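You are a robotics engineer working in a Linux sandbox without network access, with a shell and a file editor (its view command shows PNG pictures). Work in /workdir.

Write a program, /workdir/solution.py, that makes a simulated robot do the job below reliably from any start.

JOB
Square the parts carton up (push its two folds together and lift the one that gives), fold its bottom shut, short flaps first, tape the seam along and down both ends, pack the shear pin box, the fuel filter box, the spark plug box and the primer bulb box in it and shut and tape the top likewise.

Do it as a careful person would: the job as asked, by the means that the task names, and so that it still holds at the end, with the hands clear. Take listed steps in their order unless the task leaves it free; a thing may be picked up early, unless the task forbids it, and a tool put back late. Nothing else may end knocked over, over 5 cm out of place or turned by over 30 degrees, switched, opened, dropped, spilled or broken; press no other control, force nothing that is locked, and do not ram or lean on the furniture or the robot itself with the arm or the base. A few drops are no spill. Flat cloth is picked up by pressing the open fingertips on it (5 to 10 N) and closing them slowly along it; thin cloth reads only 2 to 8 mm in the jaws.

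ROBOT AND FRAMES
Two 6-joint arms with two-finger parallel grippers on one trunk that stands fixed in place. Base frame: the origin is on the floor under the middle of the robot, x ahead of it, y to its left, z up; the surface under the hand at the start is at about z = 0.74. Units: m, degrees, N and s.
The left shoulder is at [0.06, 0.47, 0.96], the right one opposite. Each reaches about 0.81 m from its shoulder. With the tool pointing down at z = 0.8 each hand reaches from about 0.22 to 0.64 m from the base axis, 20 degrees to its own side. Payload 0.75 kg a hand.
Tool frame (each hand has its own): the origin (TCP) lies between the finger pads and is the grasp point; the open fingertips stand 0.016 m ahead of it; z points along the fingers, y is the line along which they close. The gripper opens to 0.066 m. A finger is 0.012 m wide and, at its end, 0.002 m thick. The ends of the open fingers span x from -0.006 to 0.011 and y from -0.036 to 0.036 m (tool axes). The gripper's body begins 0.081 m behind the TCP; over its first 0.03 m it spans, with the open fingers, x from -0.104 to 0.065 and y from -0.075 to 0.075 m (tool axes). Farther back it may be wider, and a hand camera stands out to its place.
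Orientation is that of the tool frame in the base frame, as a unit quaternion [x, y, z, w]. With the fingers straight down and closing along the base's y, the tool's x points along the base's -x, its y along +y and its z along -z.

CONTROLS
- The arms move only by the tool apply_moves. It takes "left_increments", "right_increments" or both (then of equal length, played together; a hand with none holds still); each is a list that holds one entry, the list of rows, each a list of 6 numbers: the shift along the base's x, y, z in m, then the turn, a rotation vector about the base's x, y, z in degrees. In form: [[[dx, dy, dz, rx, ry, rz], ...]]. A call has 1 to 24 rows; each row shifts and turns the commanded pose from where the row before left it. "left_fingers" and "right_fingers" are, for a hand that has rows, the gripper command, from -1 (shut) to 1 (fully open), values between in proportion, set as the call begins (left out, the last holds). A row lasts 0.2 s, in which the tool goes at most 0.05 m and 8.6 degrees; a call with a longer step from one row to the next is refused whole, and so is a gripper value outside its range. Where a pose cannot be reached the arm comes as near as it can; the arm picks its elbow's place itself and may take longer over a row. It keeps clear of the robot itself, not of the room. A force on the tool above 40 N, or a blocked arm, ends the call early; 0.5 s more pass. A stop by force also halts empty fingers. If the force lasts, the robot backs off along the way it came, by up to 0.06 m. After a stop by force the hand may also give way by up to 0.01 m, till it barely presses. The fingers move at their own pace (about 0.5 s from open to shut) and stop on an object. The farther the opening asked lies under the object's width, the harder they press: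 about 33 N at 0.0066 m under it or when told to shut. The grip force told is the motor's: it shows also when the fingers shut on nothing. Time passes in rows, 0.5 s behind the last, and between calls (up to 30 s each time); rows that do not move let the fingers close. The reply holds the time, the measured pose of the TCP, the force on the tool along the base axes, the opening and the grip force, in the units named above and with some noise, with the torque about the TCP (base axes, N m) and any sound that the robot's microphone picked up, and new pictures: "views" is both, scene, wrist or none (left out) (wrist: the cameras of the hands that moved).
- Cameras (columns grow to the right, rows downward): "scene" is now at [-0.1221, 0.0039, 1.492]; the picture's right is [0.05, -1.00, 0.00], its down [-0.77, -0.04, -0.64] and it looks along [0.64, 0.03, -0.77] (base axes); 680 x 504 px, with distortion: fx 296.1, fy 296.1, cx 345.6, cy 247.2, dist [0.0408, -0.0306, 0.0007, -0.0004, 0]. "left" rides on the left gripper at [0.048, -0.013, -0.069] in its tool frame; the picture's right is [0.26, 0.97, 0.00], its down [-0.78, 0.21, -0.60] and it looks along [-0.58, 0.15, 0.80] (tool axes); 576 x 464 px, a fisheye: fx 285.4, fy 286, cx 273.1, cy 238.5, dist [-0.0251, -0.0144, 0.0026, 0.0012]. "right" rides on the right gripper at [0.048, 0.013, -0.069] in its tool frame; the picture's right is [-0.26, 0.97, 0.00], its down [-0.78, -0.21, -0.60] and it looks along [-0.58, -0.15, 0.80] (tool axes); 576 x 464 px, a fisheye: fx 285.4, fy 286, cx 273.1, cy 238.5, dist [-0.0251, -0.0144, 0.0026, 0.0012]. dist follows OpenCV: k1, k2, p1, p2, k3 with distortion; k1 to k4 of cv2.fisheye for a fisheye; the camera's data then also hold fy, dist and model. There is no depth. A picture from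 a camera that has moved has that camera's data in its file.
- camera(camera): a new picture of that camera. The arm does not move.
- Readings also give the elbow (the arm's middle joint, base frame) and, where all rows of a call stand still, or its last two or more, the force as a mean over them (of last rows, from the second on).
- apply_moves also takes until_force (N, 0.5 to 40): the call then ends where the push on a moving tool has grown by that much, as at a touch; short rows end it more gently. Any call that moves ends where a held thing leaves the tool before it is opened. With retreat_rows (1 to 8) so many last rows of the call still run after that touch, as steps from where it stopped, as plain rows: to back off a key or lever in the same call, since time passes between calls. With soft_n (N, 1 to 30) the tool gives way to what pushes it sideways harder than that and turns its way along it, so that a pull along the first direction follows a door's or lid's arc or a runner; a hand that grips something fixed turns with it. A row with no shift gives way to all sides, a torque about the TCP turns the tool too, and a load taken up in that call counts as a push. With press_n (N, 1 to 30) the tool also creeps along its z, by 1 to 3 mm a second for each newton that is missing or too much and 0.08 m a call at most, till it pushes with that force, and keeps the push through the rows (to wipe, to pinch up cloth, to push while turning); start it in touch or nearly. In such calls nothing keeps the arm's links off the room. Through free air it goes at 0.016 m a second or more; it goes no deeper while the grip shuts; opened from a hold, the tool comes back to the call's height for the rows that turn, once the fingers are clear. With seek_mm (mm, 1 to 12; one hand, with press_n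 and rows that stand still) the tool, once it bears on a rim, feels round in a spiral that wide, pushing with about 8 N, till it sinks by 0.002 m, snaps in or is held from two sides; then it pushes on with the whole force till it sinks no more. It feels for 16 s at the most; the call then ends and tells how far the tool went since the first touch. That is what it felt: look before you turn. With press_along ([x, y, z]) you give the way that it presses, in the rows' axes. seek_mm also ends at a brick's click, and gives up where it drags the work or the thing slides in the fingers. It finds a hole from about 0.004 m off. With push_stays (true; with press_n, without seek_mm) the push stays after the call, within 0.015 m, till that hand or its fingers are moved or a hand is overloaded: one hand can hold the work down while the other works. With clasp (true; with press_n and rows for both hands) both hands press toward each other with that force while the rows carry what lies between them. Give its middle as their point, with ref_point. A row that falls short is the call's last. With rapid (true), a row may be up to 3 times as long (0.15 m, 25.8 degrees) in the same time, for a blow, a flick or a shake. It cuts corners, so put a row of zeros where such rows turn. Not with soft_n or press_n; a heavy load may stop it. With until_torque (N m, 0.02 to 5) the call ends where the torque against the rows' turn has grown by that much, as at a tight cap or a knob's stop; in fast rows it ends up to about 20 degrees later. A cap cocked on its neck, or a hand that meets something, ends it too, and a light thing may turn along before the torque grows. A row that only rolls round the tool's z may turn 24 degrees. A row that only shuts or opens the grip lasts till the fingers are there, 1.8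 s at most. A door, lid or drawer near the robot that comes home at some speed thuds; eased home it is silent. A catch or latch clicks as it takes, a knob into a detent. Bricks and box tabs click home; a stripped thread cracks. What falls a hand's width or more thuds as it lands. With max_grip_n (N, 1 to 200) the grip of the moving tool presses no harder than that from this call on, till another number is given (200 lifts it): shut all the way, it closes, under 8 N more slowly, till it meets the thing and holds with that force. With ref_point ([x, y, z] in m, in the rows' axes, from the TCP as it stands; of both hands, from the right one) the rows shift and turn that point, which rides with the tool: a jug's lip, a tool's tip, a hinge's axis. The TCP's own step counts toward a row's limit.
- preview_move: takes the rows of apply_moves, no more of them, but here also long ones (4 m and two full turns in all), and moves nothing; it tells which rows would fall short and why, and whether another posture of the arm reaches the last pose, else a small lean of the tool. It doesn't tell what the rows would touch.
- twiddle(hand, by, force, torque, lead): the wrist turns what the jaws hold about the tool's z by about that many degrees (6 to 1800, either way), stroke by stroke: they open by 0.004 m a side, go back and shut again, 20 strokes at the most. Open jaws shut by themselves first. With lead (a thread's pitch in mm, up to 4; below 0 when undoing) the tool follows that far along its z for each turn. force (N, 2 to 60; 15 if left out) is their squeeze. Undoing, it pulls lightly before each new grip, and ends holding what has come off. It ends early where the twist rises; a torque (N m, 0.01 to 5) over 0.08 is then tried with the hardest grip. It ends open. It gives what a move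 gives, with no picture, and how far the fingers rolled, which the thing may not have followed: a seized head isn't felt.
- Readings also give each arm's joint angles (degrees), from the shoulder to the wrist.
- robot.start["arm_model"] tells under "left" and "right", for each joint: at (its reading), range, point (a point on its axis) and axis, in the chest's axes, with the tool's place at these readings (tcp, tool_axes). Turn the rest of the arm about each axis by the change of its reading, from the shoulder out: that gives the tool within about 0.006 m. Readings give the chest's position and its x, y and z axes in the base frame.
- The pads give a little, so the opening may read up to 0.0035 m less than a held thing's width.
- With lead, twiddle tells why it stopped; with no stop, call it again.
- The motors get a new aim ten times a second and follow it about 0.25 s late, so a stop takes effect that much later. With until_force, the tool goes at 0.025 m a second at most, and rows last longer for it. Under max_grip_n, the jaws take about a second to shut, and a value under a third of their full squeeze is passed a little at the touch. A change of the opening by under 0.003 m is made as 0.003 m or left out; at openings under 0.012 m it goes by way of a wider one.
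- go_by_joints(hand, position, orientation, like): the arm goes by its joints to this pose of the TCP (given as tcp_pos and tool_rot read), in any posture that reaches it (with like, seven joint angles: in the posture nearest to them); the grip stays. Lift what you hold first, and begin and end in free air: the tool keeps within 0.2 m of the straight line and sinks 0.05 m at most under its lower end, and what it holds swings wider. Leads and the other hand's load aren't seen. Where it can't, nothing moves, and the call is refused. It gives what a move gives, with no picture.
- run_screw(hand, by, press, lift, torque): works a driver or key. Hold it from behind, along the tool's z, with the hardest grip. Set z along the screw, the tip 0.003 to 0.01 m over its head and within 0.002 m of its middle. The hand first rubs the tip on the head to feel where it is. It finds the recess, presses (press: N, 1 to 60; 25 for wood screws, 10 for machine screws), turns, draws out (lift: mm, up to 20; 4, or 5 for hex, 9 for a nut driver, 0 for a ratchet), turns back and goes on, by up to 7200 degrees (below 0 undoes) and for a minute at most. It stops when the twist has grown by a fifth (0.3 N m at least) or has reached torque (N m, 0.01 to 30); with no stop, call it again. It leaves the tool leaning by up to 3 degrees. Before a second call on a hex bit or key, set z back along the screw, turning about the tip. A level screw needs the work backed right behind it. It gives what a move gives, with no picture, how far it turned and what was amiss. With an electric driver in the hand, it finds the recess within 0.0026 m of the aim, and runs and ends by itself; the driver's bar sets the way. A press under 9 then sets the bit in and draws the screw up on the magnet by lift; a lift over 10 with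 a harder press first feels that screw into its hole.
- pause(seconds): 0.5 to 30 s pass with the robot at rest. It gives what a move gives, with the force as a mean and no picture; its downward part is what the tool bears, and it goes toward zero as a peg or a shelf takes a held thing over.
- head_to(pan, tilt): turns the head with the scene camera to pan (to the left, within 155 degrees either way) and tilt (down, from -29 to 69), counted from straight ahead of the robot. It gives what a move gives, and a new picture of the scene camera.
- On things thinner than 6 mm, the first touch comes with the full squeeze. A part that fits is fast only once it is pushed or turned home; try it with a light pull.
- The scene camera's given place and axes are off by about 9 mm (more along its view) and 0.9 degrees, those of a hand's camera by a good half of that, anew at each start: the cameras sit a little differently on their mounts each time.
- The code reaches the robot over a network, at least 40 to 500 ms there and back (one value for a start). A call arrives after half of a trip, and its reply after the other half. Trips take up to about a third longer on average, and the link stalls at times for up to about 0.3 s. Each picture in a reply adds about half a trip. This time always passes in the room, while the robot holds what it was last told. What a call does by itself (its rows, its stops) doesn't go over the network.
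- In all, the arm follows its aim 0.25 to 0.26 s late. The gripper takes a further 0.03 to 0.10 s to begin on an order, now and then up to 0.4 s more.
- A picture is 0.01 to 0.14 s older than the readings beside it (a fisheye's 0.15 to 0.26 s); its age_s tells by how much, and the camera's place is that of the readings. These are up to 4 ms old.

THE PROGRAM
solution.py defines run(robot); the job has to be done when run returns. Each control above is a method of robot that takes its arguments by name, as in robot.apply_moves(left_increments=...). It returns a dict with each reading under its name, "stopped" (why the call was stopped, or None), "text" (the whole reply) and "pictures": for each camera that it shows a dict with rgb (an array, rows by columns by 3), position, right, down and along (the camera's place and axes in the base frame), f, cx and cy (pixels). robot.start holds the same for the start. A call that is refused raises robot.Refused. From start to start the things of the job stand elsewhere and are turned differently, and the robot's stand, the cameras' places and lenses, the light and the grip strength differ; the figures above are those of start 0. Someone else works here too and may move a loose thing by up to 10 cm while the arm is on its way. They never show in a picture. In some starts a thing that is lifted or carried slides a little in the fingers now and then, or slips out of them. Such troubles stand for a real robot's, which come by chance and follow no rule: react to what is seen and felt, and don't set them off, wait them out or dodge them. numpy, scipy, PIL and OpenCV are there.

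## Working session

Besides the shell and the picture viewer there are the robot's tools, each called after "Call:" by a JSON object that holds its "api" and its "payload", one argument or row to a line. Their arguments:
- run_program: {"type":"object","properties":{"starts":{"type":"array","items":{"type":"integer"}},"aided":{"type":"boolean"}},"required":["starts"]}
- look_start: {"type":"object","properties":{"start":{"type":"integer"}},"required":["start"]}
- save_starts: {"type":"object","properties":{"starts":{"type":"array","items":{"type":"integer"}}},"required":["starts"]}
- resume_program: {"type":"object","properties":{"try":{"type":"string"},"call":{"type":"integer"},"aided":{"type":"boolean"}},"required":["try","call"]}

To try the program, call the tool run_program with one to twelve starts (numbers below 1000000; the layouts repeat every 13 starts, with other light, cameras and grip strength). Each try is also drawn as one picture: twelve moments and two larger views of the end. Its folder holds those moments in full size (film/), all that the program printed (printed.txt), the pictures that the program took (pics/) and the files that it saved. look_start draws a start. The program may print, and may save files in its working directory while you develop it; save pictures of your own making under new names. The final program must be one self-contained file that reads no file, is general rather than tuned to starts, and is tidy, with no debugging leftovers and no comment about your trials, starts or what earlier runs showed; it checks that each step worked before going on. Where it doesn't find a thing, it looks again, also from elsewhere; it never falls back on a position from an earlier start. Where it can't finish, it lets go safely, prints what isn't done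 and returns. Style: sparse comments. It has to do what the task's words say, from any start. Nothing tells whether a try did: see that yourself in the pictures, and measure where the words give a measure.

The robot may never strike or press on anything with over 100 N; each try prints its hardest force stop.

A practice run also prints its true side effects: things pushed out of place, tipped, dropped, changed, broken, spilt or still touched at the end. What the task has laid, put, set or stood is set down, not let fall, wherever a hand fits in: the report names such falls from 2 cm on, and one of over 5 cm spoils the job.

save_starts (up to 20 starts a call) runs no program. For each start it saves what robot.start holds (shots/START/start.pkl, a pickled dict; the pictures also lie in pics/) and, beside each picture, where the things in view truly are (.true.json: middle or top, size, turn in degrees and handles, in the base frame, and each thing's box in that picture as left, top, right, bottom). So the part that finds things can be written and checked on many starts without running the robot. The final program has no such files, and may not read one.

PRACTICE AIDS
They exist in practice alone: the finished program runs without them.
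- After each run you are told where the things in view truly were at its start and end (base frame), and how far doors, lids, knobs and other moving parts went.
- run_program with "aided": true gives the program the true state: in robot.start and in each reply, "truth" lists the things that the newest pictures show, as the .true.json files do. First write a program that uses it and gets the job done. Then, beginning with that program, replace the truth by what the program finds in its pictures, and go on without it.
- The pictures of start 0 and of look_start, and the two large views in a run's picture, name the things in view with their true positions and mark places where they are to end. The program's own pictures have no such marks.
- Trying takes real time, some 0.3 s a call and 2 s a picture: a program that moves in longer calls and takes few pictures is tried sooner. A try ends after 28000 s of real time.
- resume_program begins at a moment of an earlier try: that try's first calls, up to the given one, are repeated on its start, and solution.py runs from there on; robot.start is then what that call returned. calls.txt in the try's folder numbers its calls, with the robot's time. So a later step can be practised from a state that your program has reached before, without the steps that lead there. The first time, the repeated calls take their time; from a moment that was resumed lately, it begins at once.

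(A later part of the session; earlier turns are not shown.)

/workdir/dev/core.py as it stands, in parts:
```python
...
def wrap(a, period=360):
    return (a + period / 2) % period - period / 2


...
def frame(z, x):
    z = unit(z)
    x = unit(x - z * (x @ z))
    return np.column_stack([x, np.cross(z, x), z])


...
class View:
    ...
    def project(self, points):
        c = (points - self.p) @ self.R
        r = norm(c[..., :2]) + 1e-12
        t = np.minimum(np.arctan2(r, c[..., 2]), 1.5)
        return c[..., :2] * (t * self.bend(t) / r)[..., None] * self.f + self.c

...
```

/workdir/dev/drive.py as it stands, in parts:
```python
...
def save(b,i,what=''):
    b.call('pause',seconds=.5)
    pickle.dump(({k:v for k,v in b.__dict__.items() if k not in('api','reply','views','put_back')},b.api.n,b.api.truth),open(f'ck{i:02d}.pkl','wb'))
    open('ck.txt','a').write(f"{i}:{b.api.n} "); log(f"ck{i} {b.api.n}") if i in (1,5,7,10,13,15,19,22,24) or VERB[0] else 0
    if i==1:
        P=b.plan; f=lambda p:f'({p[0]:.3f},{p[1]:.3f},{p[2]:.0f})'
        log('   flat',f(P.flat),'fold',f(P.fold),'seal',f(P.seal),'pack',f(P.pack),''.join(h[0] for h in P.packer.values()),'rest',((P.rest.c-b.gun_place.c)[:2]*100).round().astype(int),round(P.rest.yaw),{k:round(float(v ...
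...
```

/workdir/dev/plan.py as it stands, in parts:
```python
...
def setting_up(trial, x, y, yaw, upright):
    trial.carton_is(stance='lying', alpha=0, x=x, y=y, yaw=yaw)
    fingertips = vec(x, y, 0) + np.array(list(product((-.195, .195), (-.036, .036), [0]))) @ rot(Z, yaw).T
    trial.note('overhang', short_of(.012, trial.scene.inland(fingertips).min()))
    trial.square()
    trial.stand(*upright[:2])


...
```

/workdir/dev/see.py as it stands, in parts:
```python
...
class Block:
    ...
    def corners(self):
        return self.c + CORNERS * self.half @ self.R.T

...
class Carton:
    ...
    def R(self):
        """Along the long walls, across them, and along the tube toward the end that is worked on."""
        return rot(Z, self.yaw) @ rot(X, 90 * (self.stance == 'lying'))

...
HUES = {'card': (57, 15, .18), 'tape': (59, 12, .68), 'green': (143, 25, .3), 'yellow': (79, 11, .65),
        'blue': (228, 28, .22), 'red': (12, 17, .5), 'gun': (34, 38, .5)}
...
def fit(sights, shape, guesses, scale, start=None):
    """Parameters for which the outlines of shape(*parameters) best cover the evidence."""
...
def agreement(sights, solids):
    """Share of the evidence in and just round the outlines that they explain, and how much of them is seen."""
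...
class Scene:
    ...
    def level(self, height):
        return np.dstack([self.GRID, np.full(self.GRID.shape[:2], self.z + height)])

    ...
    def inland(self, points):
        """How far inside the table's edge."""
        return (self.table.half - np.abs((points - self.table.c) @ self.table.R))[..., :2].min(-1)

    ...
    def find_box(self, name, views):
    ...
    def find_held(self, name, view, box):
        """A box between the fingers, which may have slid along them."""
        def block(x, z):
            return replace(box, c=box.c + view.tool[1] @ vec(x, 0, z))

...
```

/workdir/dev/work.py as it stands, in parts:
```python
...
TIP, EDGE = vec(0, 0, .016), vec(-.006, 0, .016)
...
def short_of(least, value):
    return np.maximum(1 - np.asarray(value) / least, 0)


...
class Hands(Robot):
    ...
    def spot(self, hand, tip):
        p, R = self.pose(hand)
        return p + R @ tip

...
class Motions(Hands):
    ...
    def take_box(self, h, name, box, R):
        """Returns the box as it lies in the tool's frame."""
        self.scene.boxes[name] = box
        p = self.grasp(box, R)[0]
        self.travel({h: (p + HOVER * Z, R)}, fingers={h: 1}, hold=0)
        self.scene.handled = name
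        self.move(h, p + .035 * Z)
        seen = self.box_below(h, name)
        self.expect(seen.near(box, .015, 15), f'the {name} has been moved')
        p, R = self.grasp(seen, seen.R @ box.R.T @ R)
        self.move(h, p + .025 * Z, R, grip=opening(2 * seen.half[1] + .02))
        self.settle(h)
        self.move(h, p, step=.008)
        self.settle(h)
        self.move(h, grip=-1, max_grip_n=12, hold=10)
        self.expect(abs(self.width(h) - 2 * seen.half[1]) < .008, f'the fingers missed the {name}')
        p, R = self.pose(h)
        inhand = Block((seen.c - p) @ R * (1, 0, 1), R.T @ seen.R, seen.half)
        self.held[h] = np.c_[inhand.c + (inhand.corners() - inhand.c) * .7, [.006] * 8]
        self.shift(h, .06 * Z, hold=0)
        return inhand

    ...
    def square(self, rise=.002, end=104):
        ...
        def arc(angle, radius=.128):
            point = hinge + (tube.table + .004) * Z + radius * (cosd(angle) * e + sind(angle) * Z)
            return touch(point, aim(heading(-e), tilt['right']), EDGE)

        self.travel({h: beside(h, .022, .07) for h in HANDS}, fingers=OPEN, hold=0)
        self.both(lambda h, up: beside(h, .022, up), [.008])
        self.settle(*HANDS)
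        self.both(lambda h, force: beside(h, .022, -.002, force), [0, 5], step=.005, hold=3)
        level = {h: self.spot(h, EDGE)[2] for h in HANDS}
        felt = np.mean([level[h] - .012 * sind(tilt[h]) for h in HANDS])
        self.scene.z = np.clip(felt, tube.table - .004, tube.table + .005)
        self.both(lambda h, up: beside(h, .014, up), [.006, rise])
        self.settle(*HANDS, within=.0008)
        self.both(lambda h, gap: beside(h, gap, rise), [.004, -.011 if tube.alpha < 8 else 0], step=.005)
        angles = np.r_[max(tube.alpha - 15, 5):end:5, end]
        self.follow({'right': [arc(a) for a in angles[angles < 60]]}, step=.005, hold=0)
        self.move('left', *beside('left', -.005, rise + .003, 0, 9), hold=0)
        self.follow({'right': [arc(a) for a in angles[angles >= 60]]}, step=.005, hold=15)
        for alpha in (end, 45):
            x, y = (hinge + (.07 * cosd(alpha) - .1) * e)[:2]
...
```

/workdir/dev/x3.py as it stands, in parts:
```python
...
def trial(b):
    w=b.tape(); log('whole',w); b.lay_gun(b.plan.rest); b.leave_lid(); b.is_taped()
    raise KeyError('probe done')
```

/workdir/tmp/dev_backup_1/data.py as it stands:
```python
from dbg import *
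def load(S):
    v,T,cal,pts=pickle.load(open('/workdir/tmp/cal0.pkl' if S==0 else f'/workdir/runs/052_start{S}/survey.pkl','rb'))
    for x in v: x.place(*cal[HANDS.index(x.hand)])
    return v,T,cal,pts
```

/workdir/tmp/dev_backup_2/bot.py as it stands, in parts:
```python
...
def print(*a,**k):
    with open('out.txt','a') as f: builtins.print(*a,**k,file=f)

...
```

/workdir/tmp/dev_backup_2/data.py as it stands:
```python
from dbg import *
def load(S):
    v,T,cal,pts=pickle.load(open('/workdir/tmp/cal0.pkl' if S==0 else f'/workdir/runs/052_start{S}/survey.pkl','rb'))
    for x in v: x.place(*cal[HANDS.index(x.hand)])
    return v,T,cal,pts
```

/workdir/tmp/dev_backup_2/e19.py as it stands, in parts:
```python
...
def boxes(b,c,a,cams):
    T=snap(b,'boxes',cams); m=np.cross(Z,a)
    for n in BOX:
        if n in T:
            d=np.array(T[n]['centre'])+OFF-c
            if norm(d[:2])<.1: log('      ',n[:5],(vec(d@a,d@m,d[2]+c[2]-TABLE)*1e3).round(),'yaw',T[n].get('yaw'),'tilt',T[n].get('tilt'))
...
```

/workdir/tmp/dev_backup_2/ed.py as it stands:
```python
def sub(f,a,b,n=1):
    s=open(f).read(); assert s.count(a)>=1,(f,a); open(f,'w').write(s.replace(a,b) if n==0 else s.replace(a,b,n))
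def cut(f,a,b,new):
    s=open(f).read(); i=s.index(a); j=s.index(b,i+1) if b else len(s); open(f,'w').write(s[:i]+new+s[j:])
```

```bash
cd /workdir/dev && export PYTHONPATH=.:$PYTHONPATH; cat > e.py <<'EOF'
from ed import *
sub('plan.py',"short_of(.012, trial.scene.inland(fingertips).min()))","min(short_of(.012, trial.scene.inland(fingertips).min()), 1.2))")
sub('work.py',"""        level = {h: self.spot(h, EDGE)[2] for h in HANDS}
""","""        level = {h: self.spot(h, EDGE)[2] for h in HANDS}
        if level['right'] < level['left'] - .0075:  # beyond the table's edge
            level['right'] = level['left'] - .004
""")
EOF
python3 e.py; (NEW=1 python3 dry2.py 3 > ../tmp/o3.txt & NEW=1 python3 dry2.py 6 > ../tmp/o6.txt; wait); cat ../tmp/o3.txt ../tmp/o6.txt | cut -c1-230; cat ../cfg.sh
```

```text
layout 3
   flat (0.480,0.030,-82) fold (0.390,0.020,-90) seal (0.410,-0.010,-22) pack (0.385,0.020,0) llll rest [ -8 -10] -14 {'table': 1.9}
      right shear pin box to [ 0.39 -0.04] 53
   > not yet: it does not come out right
      left shear pin box to [0.32 0.38] -20
      left spark plug box to [0.36 0.47] -40
      left primer bulb box to [0.36 0.58] 21
      drag 30 0 [ 0.71 -0.28] -14
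      slide ('left', 'right') [ 0.48  0.03 74.26]
   > not yet: it does not come out right
      slide ('left', 'right') [ 0.48  0.03 14.26]
   > not yet: it does not come out right
      slide ('left', 'right') [  0.48   0.03 -45.74]
   > not yet: it does not come out right
      slide ('left', 'right') [  0.48   0.03 -82.  ]
      left spark plug box to [0.4 0. ] -90
      drag 30 0 [ 0.79 -0.18] 37
   66s
layout 6
   flat (0.450,-0.010,-90) fold (0.405,0.020,-90) seal (0.410,0.010,-22) pack (0.400,0.060,0) llll rest [-12  -4] -8 {'leaflet': 0.5, 'edge': 1.1, 'overhang': 1.2, 'table': 1.9, 'limits': 0.5, 'load': 0.5}
      right shear pin box to [0.48 0.01] 48
   > not yet: it does not come out right
      left shear pin box to [0.32 0.54] 14
      left spark plug box to [0.29 0.63] 35
      right primer bulb box to [0.48 0.01] 48
   > not yet: it does not come out right
      left primer bulb box to [0.24 0.71] 53
      drag 50 -8 [ 0.78 -0.19] 36
   > not yet: it does not come out right
      drag 20 0 [ 0.69 -0.22] -8
      slide ('left', 'right') [  0.45  -0.01 -90.  ]
      left spark plug box to [0.41 0.04] -90
      drag 20 0 [ 0.78 -0.19] 36
   > not yet: it does not come out right
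      drag 50 0 [ 0.8  -0.18] 47
   88s
#!/bin/bash
# cfg.sh cal [stop] | cfg.sh RUN STEP [stop] | cfg.sh new [snap]
if [ "$1" = cal ]; then echo "{\"cal\":1,\"stop\":${2:-99}}"; elif [ "$1" = new ]; then echo "{\"snap\":${2:-1}}"; else echo "{\"run\":\"$1\",\"step\":$2,\"stop\":${3:-99}}"; fi > /workdir/dev/cfg.json
```

```bash
cd /workdir/dev && export PYTHONPATH=.:$PYTHONPATH; grep -n "def find_held" -A22 see.py; grep -n "def fit_box" -A40 see.py | head -80; sed -n '/^\[14[5-9]\]\|^\[15[0-9]\]\|^\[16[0-5]\]/p' ../runs/091_start3/trace.txt | cut -c1-150; cat > t3.py <<'EOF'
from data import *
from plan import *
from PIL import Image,ImageDraw
o=Image.new('RGB',(576*2,464))
for i,f in enumerate(['091_start3/held159','091_start6/held176']):
    got,name,inhand,sc=pickle.load(open(f'../runs/{f}.pkl','rb')); v=got[0]; p,R=v.tool
    im=Image.fromarray(v.rgb); d=ImageDraw.Draw(im); b=Block(p+R@inhand.c,R@inhand.R,inhand.half); s=sc.find_held(name,v,b)
    for bb,col in ((b,'yellow'),(s,'cyan')):
        for u in v.project(bb.corners()): d.ellipse([u[0]-2,u[1]-2,u[0]+2,u[1]+2],fill=col)
    print(inhand.c,inhand.R.round(2),(s.c-p)@R)
    o.paste(im,(576*i,0))
o.save('../tmp/m.png')
EOF
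python3 t3.py
```

```text
429:    def find_held(self, name, view, box):
430-        """A box between the fingers, which may have slid along them."""
431-        def block(x, z):
432-            return replace(box, c=box.c + view.tool[1] @ vec(x, 0, z))
433-
434-        sights = [Sight(view, box.c, .075, BOXES[name][0], self)]
435-        found = block(*fit(sights, lambda *t: [block(*t).corners()], [(0, 0)], (.005, .004)))
436-        return found if agreement(sights, [found.corners()])[0] > .6 else None
[146] take_box:209<pick_box:82 |l q33,61,49,-4,31,49 e0,-2,2 F5,-4,-1 w56.1 
[147] settle:352<take_box:210 |l q33,61,48,-3,32,48 e-1,-2,2 F-11,6,1 w56.1 
[148] settle:352<take_box:210 |l q33,61,49,-4,32,48 e0,1,-1 F3,-2,-2 w56.1 
[149] settle:352<take_box:210 |l q33,61,48,-4,33,48 e1,-2,4 F-2,1,0 w56.1 
[150] take_box:211<pick_box:82 |l q33,64,47,-4,30,48 e1,-2,0 F12,-8,-2 w55.8 
[151] settle:352<take_box:212 |l q33,64,48,-4,30,49 e0,1,0 F6,-4,2 w55.8 
[152] settle:352<take_box:212 |l q33,64,48,-3,31,48 e0,1,1 F-3,3,0 w56.1 
[153] settle:352<take_box:212 |l q33,64,47,-3,30,48 e1,0,1 F4,-1,-1 w56.1 
[154] take_box:213<pick_box:82 |l q33,64,47,-3,30,48 e2,-3,4 F-3,0,2 w40.6 
[155] take_box:218<pick_box:82 |l q33,58,47,-3,36,47 e1,-3,2 F13,-8,-4 w36.0 
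[156] lay_box:93<persist:34 |l q14,-18,117,15,71,-16 e19,-266,176 F0,-1,4 w36.0 
[157] lay_box:93<persist:34 |l q-52,-1,149,76,35,-83 e3,2,2 F-3,1,1 w36.0 
[160] put_box:228<lay_box:94 |l q-58,-2,153,75,37,-89 e4,3,3 F0,0,-2 w36.0 
[161] settle:352<put_box:229 |l q-58,-2,153,75,37,-89 e2,1,2 F1,5,-2 w36.0 
[162] settle:352<put_box:229 |l q-58,-2,153,75,36,-89 e1,1,0 F1,4,0 w36.0 
[163] settle:352<put_box:229 |l q-58,-2,154,75,36,-89 e0,-1,-1 F2,-1,0 w36.0 
[164] put_box:230<lay_box:94 |l q-58,11,154,95,35,-113 e0,-3,0 F0,-2,-2 w36.0 
[165] let_go:191<put_box:231 |l q-58,11,154,95,35,-113 e-1,-3,-1 F-1,0,-1 w49.8 
[0.0037 0.     0.0182] [[-0.86 -0.21 -0.46]
 [ 0.01  0.9  -0.43]
 [ 0.5  -0.37 -0.78]] [-0.0074 -0.      0.0909]
[0.0003 0.     0.0168] [[-0.97  0.   -0.26]
 [ 0.    1.    0.  ]
 [ 0.26 -0.   -0.97]] [-0.0106 -0.      0.0599]
```

View /workdir/tmp/m.png

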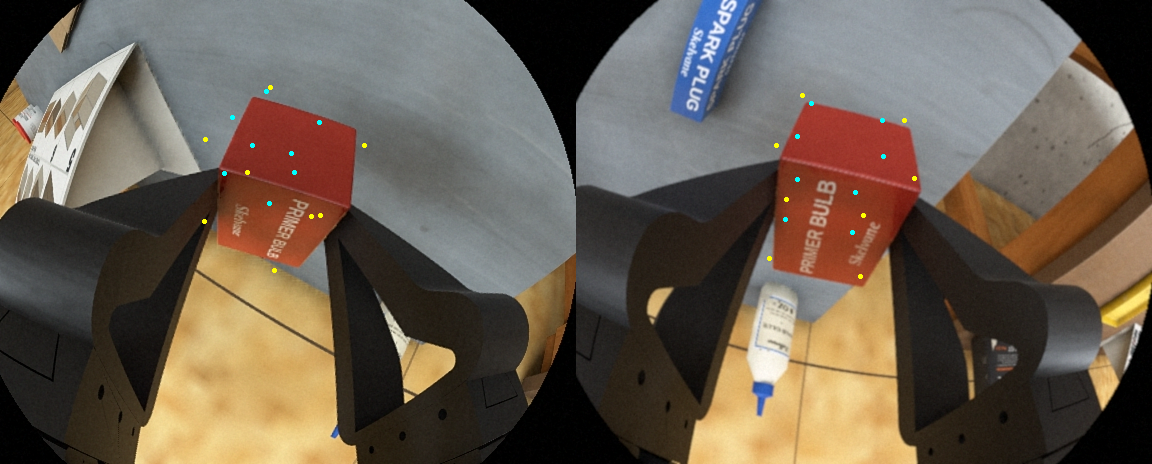

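```bash
cd /workdir/dev && export PYTHONPATH=.:$PYTHONPATH; sed -n 95,200p see.py; sed -n 395,436p see.py
```

```text
                out.append(np.r_[root, root[::-1] + FLAP * (s * cosd(bend) * Z + sind(bend) * inward)])
        return self.c + np.array(out) @ self.R.T

    def bounds(self):
        local = self.panels().reshape(-1, 3) @ self.R
        return Block(self.R @ (local.max(0) + local.min(0)) / 2, self.R, np.ptp(local, axis=0) / 2)


def flat_carton(x, y, yaw, z):
    return [Block(vec(x, y, z + .004), rot(Z, yaw), vec(.171, .117, .004)).corners()]


def lying_gun(x, y, yaw, z):
    return [vec(x, y, z + .029) + part @ rot(Z, yaw).T for part in GUN_PARTS]


def ring(r, n=14):
    return r * np.array([[cosd(a), sind(a), 0] for a in np.arange(n) * 360 / n])


ROLL, ROLLER, HANDLE = vec(.037, .0105, 0), vec(.141, -.05, 0), vec(-.0936, -.018, 0)
GUN_PARTS = [ROLL + np.r_[ring(.052) - .024 * Z, ring(.052) + .024 * Z], HANDLE + CORNERS * (.06, .0115, .013)]


# ---------------------------------------------------------------- vision

# direction in the plane of log(red / green) and log(green / blue), its spread, and the least saturation
HUES = {'card': (57, 15, .18), 'tape': (59, 12, .68), 'green': (143, 25, .3), 'yellow': (79, 11, .65),
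        'blue': (228, 28, .22), 'red': (12, 17, .5), 'gun': (34, 38, .5)}


def colours(rgb, table):
    """Hue, saturation and brightness, measured against the table's colour."""
    level = np.log((rgb.astype(np.float32) + 8) / (np.float32(table) + 8))
    u, v = level[..., 0] - level[..., 1], level[..., 1] - level[..., 2]
    return np.degrees(np.arctan2(v, u)), np.hypot(u, v), np.exp(level.max(-1))


def evidence(rgb, table, kind):
    """From -1 to 1: whether each pixel has this kind of colour. Dark and glaring pixels tell nothing."""
    hue, strength, light = colours(rgb, table)
    if kind == 'table':
        return np.clip(np.minimum((.1 - strength) / .03, (.2 - np.abs(np.log(light))) / .05), -1, 1)
    centre, spread, least = HUES[kind]
    w = np.clip(np.minimum((spread - np.abs(wrap(hue - centre))) / 4, (strength / least - 1) / .3), -1, 1)
    telling = strength < 1.5 * least if kind == 'card' else (light < 1.4) | (strength > least)
    return w * np.where(w > 0, light > .42, (light > .62) & telling)


class Sight:
    """A picture straightened around a point, with each pixel's evidence for one kind of colour."""
    SIZE = 280

    def __init__(self, view, centre, radius, kind, scene):
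        self.p, self.R = view.p, frame(centre - view.p, view.R[:, 0])
        self.k = self.SIZE / 2 / min(radius / norm(centre - view.p), 1.3)
        g = (np.arange(self.SIZE) - self.SIZE / 2) / self.k
        rays = np.dstack([*np.meshgrid(g, g), np.ones((self.SIZE,) * 2)]) @ self.R.T
        rgb, clear = scene.sample(view, self.p + rays)
        self.w = (evidence(rgb, scene.colour[view.hand], kind) * clear).astype(np.float32)
        if kind in ('card', 'gun'):
            self.w *= scene.backs(self.p, rays, kind) | (self.w < 0)

    def mask(self, solids):
        mask = np.zeros(self.w.shape, np.uint8)
        for corners in solids:
            c = (corners - self.p) @ self.R
            u = (c[:, :2] / np.maximum(c[:, 2:], .02) * self.k + self.SIZE / 2) * 16
            cv2.fillConvexPoly(mask, cv2.convexHull(u.astype(np.int32)), 1, cv2.LINE_8, 4)
        return mask

    def score(self, solids):
        mask = self.mask(solids)
        return cv2.mean(self.w, mask)[0] * cv2.countNonZero(mask)


def fit(sights, shape, guesses, scale, start=None):
    """Parameters for which the outlines of shape(*parameters) best cover the evidence."""
    def cost(t):
        solids = shape(*t * scale)
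        return -sum(s.score(solids) for s in sights)

    def descend(t, size, rounds):
        simplex = t + size * np.r_[np.zeros((1, len(t))), np.eye(len(t))]
        return minimize(cost, t, method='Nelder-Mead',
                        options=dict(initial_simplex=simplex, xatol=.02, fatol=2, maxfev=rounds * len(t))).x

    scale = np.array(scale, float)
    best = min((descend(np.array(g) / scale, 1, 25) for g in guesses), key=cost)
    for size in (-1, .4, -.2):
        best = descend(best, size, 50)
    return best * scale


def agreement(sights, solids):
    """Share of the evidence in and just round the outlines that they explain, and how much of them is seen."""
    hit = miss = seen = area = 0
    for s in sights:
        mask = s.mask(solids) > 0
        rim = (cv2.dilate(mask.astype(np.uint8), np.ones((25, 25))) > 0) & ~mask
        hit += np.maximum(s.w[mask], 0).sum()
        miss += np.maximum(-s.w[mask], 0).sum() + np.maximum(s.w[rim], 0).sum()
        seen = max(seen, np.abs(s.w[mask]).sum() / (mask.sum() + 1))
    return hit / (hit + miss + 1), seen


            sights = self.sights(views, vec(*c, self.z + .015), .085, kind, 4)
            for order, doubt in (((0, 1, 2), 0), ((0, 2, 1), .08), ((1, 2, 0), .12)):
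                half = np.array(size)[list(order)] / 2
                box = self.resting(*fit(sights, lambda *t: [self.resting(*t, half).corners()],
                                        [(*c, yaw + k) for k in (0, 60, 120)], (.006, .006, 15)), half)
                share, seen = agreement(sights, [box.corners()])
                strayed = name in self.boxes and norm(box.c - self.boxes[name].c) > .15
                found.append((share * (seen > .3) - doubt - .15 * strayed, box))
        share, box = max(found, key=lambda f: f[0], default=(0, None))
        return box if share > .6 else None

    def tape_on(self, views, start, along, normal, length):
        """For every 2 mm of a line on the carton, whether it is redder than the card to its sides."""
        across = np.array([-.047, 0, .047])[:, None] + np.r_[-.008:.009:.002]
        points = start + np.arange(0, length, .002)[:, None, None] * along + across.reshape(-1, 1) * np.cross(along, normal)
        found = np.zeros(len(points), bool)
        for view in views:
            if unit(view.p - points.mean((0, 1))) @ normal > .3:
                rgb, clear = self.sample(view, points)
                red = np.where(clear, np.log(cv2.blur(rgb, (1, 3)) + 8.) @ (1, -1, 0), np.nan)
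                left, middle, right = red.reshape(-1, *across.shape).mean(2).T
                found |= middle - np.fmax(left, right) > .04
        return found

    def is_packed(self, name, views, box):
        """Whether a good part of a box's top shows within the carton's walls; yellow may be burnt out to white."""
        kind, points = BOXES[name][0], self.level(box.c[2] + box.half[2] - self.z)
        points = points[Block(self.carton.c, self.carton.R, vec(LONG - .01, WIDE - .006, 1)).distance(points) < 0][None]
        shown = np.zeros(points.shape[:2], bool)
        for view in views:
            shown |= self.evidence(view, points, kind) > 0
            shown |= (kind == 'yellow') & (self.sample(view, points)[0][..., :2].min(-1) > 225)
        return shown.sum() * self.CELL ** 2 > box.half[0] * box.half[1]

    def find_held(self, name, view, box):
        """A box between the fingers, which may have slid along them."""
        def block(x, z):
            return replace(box, c=box.c + view.tool[1] @ vec(x, 0, z))

        sights = [Sight(view, box.c, .075, BOXES[name][0], self)]
        found = block(*fit(sights, lambda *t: [block(*t).corners()], [(0, 0)], (.005, .004)))
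        return found if agreement(sights, [found.corners()])[0] > .6 else None
```

```bash
cd /workdir/dev && export PYTHONPATH=.:$PYTHONPATH; cat > t3.py <<'EOF'
from data import *
from plan import *
import glob,see
for f in sorted(glob.glob('../runs/08[78]_*/held*.pkl')+glob.glob('../runs/09*/held*.pkl')):
    got,name,inhand,sc=pickle.load(open(f,'rb'))
    if 'primer' not in name or not got: continue
    v=got[0]; p,R=v.tool; G=inhand.R; G=frame(G[:,2]*(1,0,1),Y*np.sign(G[1,1]))
    b=Block(p+R@inhand.c,R@G,inhand.half); o=[]
    for hue in ((12,17,.5),(16,21,.5),(20,25,.5)):
        see.HUES['red']=hue; s=sc.find_held(name,v,b); o.append(s and (((s.c-p)@R-inhand.c)*1e3).round()[::2])
    print(f[8:],*o)
EOF
python3 t3.py; grep -n "^def frame" -A6 core.py; sed -n 380,396p see.py
```

```text
087_start0/held139.pkl [ 4. 15.] [2. 8.] [0. 7.]
087_start0/held509.pkl [ 6. -4.] [ 6. -4.] [ 6. -5.]
087_start1/held145.pkl [-2.  7.] [-7. -2.] [-7. -2.]
087_start1/held513.pkl [ 10. -17.] [  9. -10.] [ 10. -17.]
087_start1/held526.pkl [ 1. 17.] [-0.  4.] [-0.  4.]
087_start1/held561.pkl [ 5. 20.] [ 5. 15.] [ 5. 15.]
087_start1/held574.pkl None None None
087_start4/held174.pkl [4. 1.] [ 3. -5.] [ 3. -9.]
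087_start4/held552.pkl [ 4. 21.] [ 5. 21.] [ 5. 19.]
087_start8/held146.pkl [-3.  9.] [-3. -6.] [-3. -6.]
087_start8/held594.pkl [ 10. -13.] [ 11. -15.] [ 11. -16.]
088_start1/held141.pkl [-3.  4.] [-2. -7.] [-2. -7.]
088_start1/held625.pkl [8. 6.] [8. 6.] [8. 4.]
088_start2/held177.pkl [-0. -5.] [-0. -5.] [-0. -5.]
088_start2/held204.pkl [ 1. 14.] [ 1. 14.] [ 1. 14.]
088_start2/held586.pkl [ 3. 21.] [ 3. 22.] [ 3. 22.]
088_start5/held141.pkl [ 2. 10.] [ 2. -6.] [ 2. -6.]
091_start3/held159.pkl [-6. 65.] [ 2. 13.] [-1.  9.]
091_start5/held162.pkl [1. 9.] [  0. -12.] [  0. -12.]
091_start5/held544.pkl [ 3. 10.] [5. 5.] [5. 5.]
091_start6/held150.pkl [ 5. -8.] [ 5. -8.] [ 3. -9.]
091_start6/held176.pkl [ 1. 22.] [-1.  9.] [-2.  3.]
091_start9/held145.pkl [-1. -1.] [-2. -7.] [-2. -7.]
091_start9/held515.pkl [7. 4.] [7. 3.] [7. 3.]
66:def frame(z, x):
67-    z = unit(z)
68-    x = unit(x - z * (x @ z))
69-    return np.column_stack([x, np.cross(z, x), z])
70-
71-
72-DOWN = frame(-Z, -X)
            sights = self.sights(views, vec(*c, self.z + .03), .24, 'gun')
            c = fit(sights, lambda x, y: lying_gun(*about_roll(x, y, 0), self.z)[:1], [c], (.02, .02))
            gun = self.fit_gun(views, max((about_roll(*c, yaw) for yaw in range(-180, 180, 5)),
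                                          key=lambda g: sum(s.score(lying_gun(*g, self.z)) for s in sights)))
            if gun:
                return gun

    def find_box(self, name, views):
        kind, size = BOXES[name]
        mask = cv2.morphologyEx((self.plan(views, kind, .022) > 0).astype(np.uint8), cv2.MORPH_CLOSE, np.ones((3, 3))) & self.open_table()
        if self.gun:
            mask &= np.minimum(norm(self.level(.029) - self.gun.c - self.gun.R @ ROLL) - .055,
                               Block(self.gun.c + self.gun.R @ HANDLE, self.gun.R, vec(.07, .022, 1)).distance(self.level(0))) > 0
        found = []
        for c, extent, yaw in self.blobs(mask, .012)[:3]:
            sights = self.sights(views, vec(*c, self.z + .015), .085, kind, 4)
            for order, doubt in (((0, 1, 2), 0), ((0, 2, 1), .08), ((1, 2, 0), .12)):
```

```bash
cd /workdir/dev && export PYTHONPATH=.:$PYTHONPATH; sed -i 's/Y\*np.sign(G\[1,1\]))/G[:,0]*(1,0,1))/' t3.py; python3 t3.py
```

```text
087_start0/held139.pkl [-2.  2.] [-2.  1.] [-2.  0.]
087_start0/held509.pkl [ 0. -1.] [ 0. -1.] [ 0. -1.]
087_start1/held145.pkl [-4.  2.] [-4.  2.] [-4.  2.]
087_start1/held513.pkl [-1.  2.] [-0.  1.] [-1.  2.]
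087_start1/held526.pkl [-2.  2.] [-1.  2.] [-1.  2.]
087_start1/held561.pkl [0. 1.] [0. 1.] [1. 1.]
087_start1/held574.pkl None None None
087_start4/held174.pkl [1. 1.] [1. 1.] [1. 1.]
087_start4/held552.pkl [2. 1.] [2. 1.] [2. 1.]
087_start8/held146.pkl [-4.  2.] [-4.  2.] [-4.  2.]
087_start8/held594.pkl [0. 2.] [1. 1.] [1. 1.]
088_start1/held141.pkl [-4.  2.] [-4.  1.] [-4.  1.]
088_start1/held625.pkl [1. 2.] [1. 1.] [1. 1.]
088_start2/held177.pkl [-1.  4.] [-1.  4.] [-1.  4.]
088_start2/held204.pkl [-0.  1.] [-0.  1.] [-0.  1.]
088_start2/held586.pkl [2. 0.] [2. 0.] [2. 0.]
088_start5/held141.pkl [-0. -3.] [-0. -3.] [-0. -3.]
091_start3/held159.pkl [-11.  65.] [-1. -1.] [-1. -1.]
091_start5/held162.pkl [-1. -4.] [-1. -4.] [-1. -4.]
091_start5/held544.pkl [-2. -1.] [-1. -1.] [-1. -1.]
091_start6/held150.pkl [-2. -2.] [-1. -2.] [-1. -3.]
091_start6/held176.pkl [-10.  41.] [-1. -5.] [-1. -5.]
091_start9/held145.pkl [-3.  2.] [-3.  2.] [-3.  2.]
091_start9/held515.pkl [0. 1.] [0. 1.] [0. 1.]
```

```bash
cd /workdir/dev && export PYTHONPATH=.:$PYTHONPATH; cat > e.py <<'EOF'
from ed import *
sub('see.py',"'red': (12, 17, .5)","'red': (16, 21, .5)")
sub('see.py',"""        found = block(*fit(sights, lambda *t: [block(*t).corners()], [(0, 0)], (.005, .004)))
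        return found if agreement(sights, [found.corners()])[0] > .6 else None""","""        x, z = fit(sights, lambda *t: [block(*t).corners()], [(0, 0)], (.005, .004))
        return block(x, z) if abs(z) < .016 and agreement(sights, [block(x, z).corners()])[0] > .6 else None""")
sub('work.py',"""        inhand = Block((seen.c - p) @ R * (1, 0, 1), R.T @ seen.R, seen.half)
""","""        centre, x, _, z = np.r_[[seen.c - p], seen.R.T] @ R * (1, 0, 1)  # the jaws centre the box and set it square
        inhand = Block(centre, frame(z, x), seen.half)
""")
EOF
python3 e.py; cat > t4.py <<'EOF'
from data import *
from plan import *
import see
for S in range(13):
    v,T,cal,pts=load(S); sc=pickle.load(open(f'../tmp/scene{S}.pkl','rb')); o=[]
    b0=sc.boxes.pop('primer bulb box')
    b=sc.find_box('primer bulb box',v); print(S,b and (((b.c-b0.c)*1e3).round(),round(wrap(b.yaw-b0.yaw,180))),end='; ')
EOF
python3 t4.py; (python3 dry2.py 3 > ../tmp/o3.txt & python3 dry2.py 6 > ../tmp/o6.txt; wait); grep -h "box to\|FAIL\|crowd" ../tmp/o3.txt ../tmp/o6.txt | cut -c1-230
```

```text
0 (array([0., 0., 0.]), 0); 1 (array([-0., -0.,  0.]), 0); 2 (array([0., 0., 0.]), 0); 3 (array([0., 0., 0.]), 0); 4 (array([0., 0., 0.]), 0); 5 (array([0., 0., 0.]), 0); 6 (array([0., 0., 0.]), 0); 7 (array([ 0., -0.,  0.]), 0); 8 (array([0., 0., 0.]), 0); 9 (array([0., 0., 0.]), 0); 10 (array([0., 0., 0.]), 0); 11 (array([0., 0., 0.]), 0); 12 (array([0., 0., 0.]), 0);       right shear pin box to [ 0.39 -0.04] 53
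      left shear pin box to [0.32 0.38] -20
      left spark plug box to [0.36 0.47] -40
      left primer bulb box to [0.36 0.58] 61
      left spark plug box to [0.4 0. ] -90
      right shear pin box to [0.48 0.01] 48
      left shear pin box to [0.32 0.54] 14
      left spark plug box to [0.29 0.63] 35
      right primer bulb box to [0.48 0.01] 48
      left primer bulb box to [0.24 0.71] 53
      left spark plug box to [0.41 0.04] -90
```

Call:
{"api": "run_program", "payload": {
  "starts": [3,6,7,10],
  "aided": true
}}

```text
start 3: the program ran to its end; ended at 1570 s after 806 calls; force stops 2, the hardest at 40 N; side effects: none; picture: runs/092_start3/film.png
truly, at the start (base frame, m): shear pin box middle [0.591, -0.161, 0.752], turned -71.0 degrees; parts carton inside top [0.491, 0.099, 0.813], turned 75.0 degrees; fuel filter box middle [0.273, 0.28, 0.758], turned -36.0 degrees; spark plug box middle [0.247, 0.132, 0.753], turned -24.0 degrees; primer bulb box middle [0.655, 0.09, 0.756], turned 6.0 degrees; parts carton back top flap middle [0.405, 0.267, 0.751], turned to 0.0 degrees (shut 90.0, open 0.0); parts carton back wall middle [0.486, 0.245, 0.751], turned to 178.0 degrees (shut 90.0, open 0.0); parts carton front top flap middle [0.369, 0.132, 0.742], turned to 0.0 degrees (shut 90.0, open 0.0); parts carton back bottom flap middle [0.567, 0.224, 0.751], turned to 0.0 degrees (shut 90.0, open 0.0); parts carton left top flap middle [0.365, 0.101, 0.748], turned to 0.0 degrees (shut 90.0, open 0.0); parts carton left wall middle [0.442, 0.081, 0.748], turned to 2.0 degrees (shut 90.0, open 0.0); parts carton left bottom flap middle [0.519, 0.06, 0.748], turned to 0.0 degrees (shut 90.0, open 0.0); leaflet middle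 [0.7, 0.438, 0.873], turned -31.0 degrees
truly, at the end (base frame, m): parts carton middle [0.479, 0.061, 0.79], turned -29.0 degrees; fuel filter box middle [0.469, -0.038, 0.767], turned -116.0 degrees; parts carton left wall middle [0.352, 0.05, 0.79], turned to 92.6 degrees (shut 90.0, open 0.0); parts carton left top flap middle [0.382, 0.032, 0.828], turned to 100.0 degrees (shut 90.0, open 0.0); parts carton front top flap middle [0.483, 0.069, 0.873], turned to -13.1 degrees (shut 90.0, open 0.0); parts carton back top flap middle [0.405, -0.058, 0.874], turned to 5.6 degrees (shut 90.0, open 0.0); parts carton back wall middle [0.403, -0.061, 0.79], turned to 87.4 degrees (shut 90.0, open 0.0); parts carton right top flap middle [0.5, -0.031, 0.841], turned to 79.0 degrees (shut 90.0, open 0.0); parts carton right wall middle [0.53, -0.05, 0.79], turned to 92.6 degrees (shut 90.0, open 0.0)
truly, parts that move: parts carton back top flap turns from 90 (shut) to 0 (open) degrees: 0 at the start, -97.1 to 38.1 on the way, 5.6 at the end; parts carton back wall turns from 90 (shut) to 0 (open) degrees: 178 at the start, 45 to 178 on the way, 87.4 at the end; parts carton front top flap turns from 90 (shut) to 0 (open) degrees: 0 at the start, -97.4 to 2.8 on the way, -13.1 at the end; parts carton back bottom flap turns from 90 (shut) to 0 (open) degrees: 0 at the start, -12.8 to 90.6 on the way, 90.3 at the end; parts carton left top flap turns from 90 (shut) to 0 (open) degrees: 0 at the start, -1.5 to 169.1 on the way, 100 at the end; parts carton left wall turns from 90 (shut) to 0 (open) degrees: 2 at the start, 2 to 135 on the way, 92.6 at the end; parts carton left bottom flap turns from 90 (shut) to 0 (open) degrees: 0 at the start, 0 to 161.1 on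 the way, 91.5 at the end; parts carton front bottom flap turns from 90 (shut) to 0 (open) degrees: 0 at the start, -0.1 to 90.6 on the way, 90.2 at the end

start 6: the program ran to its end; ended at 627 s after 366 calls; force stops 3, the hardest at 40 N; side effects: none; picture: runs/092_start6/film.png
truly, at the start (base frame, m): parts carton middle [0.427, 0.18, 0.742], turned -54.0 degrees; shear pin box middle [0.59, -0.153, 0.752], turned 38.0 degrees; parts carton inside top [0.393, 0.155, 0.813], turned -54.0 degrees; fuel filter box middle [0.319, 0.352, 0.758], turned 62.0 degrees; spark plug box middle [0.252, 0.276, 0.753], turned -26.0 degrees; primer bulb box middle [0.637, -0.066, 0.756], turned 137.0 degrees; leaflet middle [0.611, 0.35, 0.873], turned -58.0 degrees; parts carton left top flap middle [0.474, 0.251, 0.748], turned to 0.0 degrees (shut 90.0, open 0.0); parts carton left wall middle [0.409, 0.204, 0.748], turned to 2.0 degrees (shut 90.0, open 0.0); parts carton front top flap middle [0.495, 0.229, 0.742], turned to 0.0 degrees (shut 90.0, open 0.0); parts carton left bottom flap middle [0.344, 0.158, 0.748], turned to 0.0 degrees (shut 90.0, open 0.0); parts carton front bottom flap middle [0.359, 0.131, 0.742], turned to 0.0 degrees (shut 90.0, open 0.0); parts carton back top flap middle [0.577, 0.115, 0.751], turned to 0.0 degrees (shut 90.0, open 0.0); parts carton back wall middle [0.508, 0.066, 0.751], turned to 178.0 degrees (shut 90.0, open 0.0)
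truly, at the end (base frame, m): parts carton middle [0.472, 0.09, 0.742], turned -87.0 degrees; shear pin box middle [0.302, 0.535, 0.752], turned 14.0 degrees; parts carton inside top [0.43, 0.088, 0.814], turned -87.0 degrees; fuel filter box middle [0.319, 0.352, 0.758], turned 62.0 degrees; spark plug box middle [0.287, 0.647, 0.753], turned 38.0 degrees; primer bulb box middle [0.223, 0.711, 0.756], turned -126.0 degrees; parts carton left bottom flap middle [0.39, 0.116, 0.748], turned to 0.2 degrees (shut 90.0, open 0.0); parts carton front bottom flap middle [0.388, 0.086, 0.742], turned to 0.2 degrees (shut 90.0, open 0.0); parts carton right bottom flap middle [0.402, -0.084, 0.744], turned to -0.1 degrees (shut 90.0, open 0.0); parts carton left wall middle [0.47, 0.121, 0.748], turned to 2.0 degrees (shut 90.0, open 0.0); parts carton back bottom flap middle [0.396, -0.054, 0.75], turned to 0.5 degrees (shut 90.0, open 0.0); parts carton right wall middle [0.482, -0.079, 0.744], turned to 2.0 degrees (shut 90.0, open 0.0); parts carton back wall middle [0.48, -0.049, 0.751], turned to 178.0 degrees (shut 90.0, open 0.0); parts carton left top flap middle [0.55, 0.125, 0.748], turned to 0.3 degrees (shut 90.0, open 0.0); parts carton front top flap middle [0.556, 0.095, 0.742], turned to 0.1 degrees (shut 90.0, open 0.0); parts carton back top flap middle [0.564, -0.044, 0.75], turned to 0.5 degrees (shut 90.0, open 0.0)
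truly, parts that move: parts carton left top flap turns from 90 (shut) to 0 (open) degrees: 0 at the start, 0 to 0.3 on the way, 0.3 at the end; parts carton left wall turns from 90 (shut) to 0 (open) degrees: 2 at the start, 2 to 2.1 on the way, 2 at the end; parts carton front top flap turns from 90 (shut) to 0 (open) degrees: 0 at the start, 0 to 0.1 on the way, 0.1 at the end; parts carton left bottom flap turns from 90 (shut) to 0 (open) degrees: 0 at the start, 0 to 0.3 on the way, 0.2 at the end; parts carton front bottom flap turns from 90 (shut) to 0 (open) degrees: 0 at the start, 0 to 0.2 on the way, 0.2 at the end; parts carton back top flap turns from 90 (shut) to 0 (open) degrees: 0 at the start, 0 to 0.5 on the way, 0.5 at the end; parts carton back wall turns from 90 (shut) to 0 (open) degrees: 178 at the start, 178 to 178 on the way, 178 at the end; parts carton back bottom flap turns from 90 (shut) to 0 (open) degrees: 0 at the start, 0 to 0.5 on the way, 0.5 at the end

start 7: the program ran to its end; ended at 1516 s after 776 calls; force stops 0; side effects: none; picture: runs/092_start7/film.png
truly, at the start (base frame, m): shear pin box middle [0.32, -0.238, 0.752], turned -73.0 degrees; parts carton inside top [0.382, 0.046, 0.813], turned -94.0 degrees; fuel filter box middle [0.513, 0.203, 0.758], turned -161.0 degrees; spark plug box middle [0.297, 0.22, 0.753], turned 156.0 degrees; primer bulb box middle [0.553, -0.209, 0.756], turned -28.0 degrees; parts carton left bottom flap middle [0.346, 0.079, 0.748], turned to 0.0 degrees (shut 90.0, open 0.0); parts carton left wall middle [0.425, 0.074, 0.748], turned to 2.0 degrees (shut 90.0, open 0.0); parts carton front bottom flap middle [0.34, 0.049, 0.742], turned to 0.0 degrees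 (shut 90.0, open 0.0); parts carton left top flap middle [0.505, 0.069, 0.748], turned to 0.0 degrees (shut 90.0, open 0.0); parts carton front top flap middle [0.507, 0.039, 0.742], turned to 0.0 degrees (shut 90.0, open 0.0); parts carton back bottom flap middle [0.331, -0.091, 0.751], turned to 0.0 degrees (shut 90.0, open 0.0); parts carton back wall middle [0.415, -0.096, 0.751], turned to 178.0 degrees (shut 90.0, open 0.0); parts carton back top flap middle [0.498, -0.101, 0.751], turned to 0.0 degrees (shut 90.0, open 0.0); leaflet middle [0.766, 0.135, 0.873], turned -105.0 degrees
truly, at the end (base frame, m): parts carton middle [0.428, 0.005, 0.79], turned -27.0 degrees; parts carton back top flap middle [0.377, -0.09, 0.838], turned to 90.6 degrees (shut 90.0, open 0.0); parts carton back wall middle [0.361, -0.122, 0.79], turned to 89.4 degrees (shut 90.0, open 0.0); red tape gun middle [0.49, -0.433, 0.769], turned 21.0 degrees; parts carton left top flap middle [0.335, -0.028, 0.83], turned to 96.5 degrees (shut 90.0, open 0.0); parts carton front top flap middle [0.412, -0.027, 0.838], turned to 90.5 degrees (shut 90.0, open 0.0); parts carton left wall middle [0.304, -0.012, 0.79], turned to 90.6 degrees (shut 90.0, open 0.0)
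truly, parts that move: parts carton left bottom flap turns from 90 (shut) to 0 (open) degrees: 0 at the start, 0 to 160.9 on the way, 91.8 at the end; parts carton left wall turns from 90 (shut) to 0 (open) degrees: 2 at the start, 2 to 135 on the way, 90.6 at the end; parts carton front bottom flap turns from 90 (shut) to 0 (open) degrees: 0 at the start, 0 to 90.8 on the way, 90 at the end; parts carton left top flap turns from 90 (shut) to 0 (open) degrees: 0 at the start, -1.4 to 163.7 on the way, 96.5 at the end; parts carton front top flap turns from 90 (shut) to 0 (open) degrees: 0 at the start, -97.3 to 90.6 on the way, 90.5 at the end; parts carton back bottom flap turns from 90 (shut) to 0 (open) degrees: 0 at the start, -15.5 to 90.9 on the way, 90 at the end; parts carton back wall turns from 90 (shut) to 0 (open) degrees: 178 at the start, 45 to 178 on the way, 89.4 at the end; parts carton back top flap turns from 90 (shut) to 0 (open) degrees: 0 at the start, -96.4 to 90.7 on the way, 90.6 at the end

start 10: the program ran to its end; ended at 1436 s after 665 calls; force stops 0; side effects: none; picture: runs/092_start10/film.png
truly, at the start (base frame, m): parts carton middle [0.417, 0.004, 0.742], turned -75.0 degrees; shear pin box middle [0.28, -0.276, 0.752], turned 86.0 degrees; parts carton inside top [0.376, -0.007, 0.813], turned -75.0 degrees; fuel filter box middle [0.325, 0.296, 0.758], turned -4.0 degrees; spark plug box middle [0.41, 0.152, 0.753], turned -177.0 degrees; primer bulb box middle [0.489, -0.284, 0.756], turned 35.0 degrees; parts carton back bottom flap middle [0.372, -0.153, 0.751], turned to 0.0 degrees (shut 90.0, open 0.0); parts carton left bottom flap middle [0.332, 0.012, 0.748], turned to 0.0 degrees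 (shut 90.0, open 0.0); parts carton left wall middle [0.409, 0.033, 0.748], turned to 2.0 degrees (shut 90.0, open 0.0); parts carton back wall middle [0.453, -0.132, 0.751], turned to 178.0 degrees (shut 90.0, open 0.0); parts carton front bottom flap middle [0.336, -0.018, 0.742], turned to 0.0 degrees (shut 90.0, open 0.0); parts carton left top flap middle [0.486, 0.053, 0.748], turned to 0.0 degrees (shut 90.0, open 0.0); parts carton front top flap middle [0.498, 0.025, 0.742], turned to 0.0 degrees (shut 90.0, open 0.0); parts carton back top flap middle [0.534, -0.11, 0.751], turned to 0.0 degrees (shut 90.0, open 0.0); red tape gun middle [0.395, -0.469, 0.769], turned 27.0 degrees
truly, at the end (base frame, m): parts carton middle [0.431, 0.007, 0.79], turned -28.0 degrees; parts carton back top flap middle [0.377, -0.087, 0.838], turned to 90.5 degrees (shut 90.0, open 0.0); red tape gun middle [0.399, -0.47, 0.769], turned 26.0 degrees; parts carton back wall middle [0.36, -0.118, 0.79], turned to 88.6 degrees (shut 90.0, open 0.0); parts carton right top flap middle [0.454, -0.086, 0.833], turned to 91.9 degrees (shut 90.0, open 0.0); parts carton left top flap middle [0.336, -0.025, 0.829], turned to 99.0 degrees (shut 90.0, open 0.0); parts carton front top flap middle [0.414, -0.025, 0.838], turned to 90.4 degrees (shut 90.0, open 0.0); parts carton right wall middle [0.485, -0.104, 0.79], turned to 91.4 degrees (shut 90.0, open 0.0); parts carton left wall middle [0.306, -0.007, 0.79], turned to 91.4 degrees (shut 90.0, open 0.0)
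truly, parts that move: parts carton back bottom flap turns from 90 (shut) to 0 (open) degrees: 0 at the start, -7.6 to 90.7 on the way, 90 at the end; parts carton left bottom flap turns from 90 (shut) to 0 (open) degrees: 0 at the start, 0 to 162 on the way, 91 at the end; parts carton left wall turns from 90 (shut) to 0 (open) degrees: 2 at the start, 2 to 135 on the way, 91.4 at the end; parts carton back wall turns from 90 (shut) to 0 (open) degrees: 178 at the start, 45 to 178 on the way, 88.6 at the end; parts carton front bottom flap turns from 90 (shut) to 0 (open) degrees: 0 at the start, 0 to 90.7 on the way, 90 at the end; parts carton left top flap turns from 90 (shut) to 0 (open) degrees: 0 at the start, -1.4 to 165.9 on the way, 99 at the end; parts carton front top flap turns from 90 (shut) to 0 (open) degrees: 0 at the start, -98.5 to 90.5 on the way, 90.4 at the end; parts carton back top flap turns from 90 (shut) to 0 (open) degrees: 0 at the start, -97.1 to 90.7 on the way, 90.5 at the end
```

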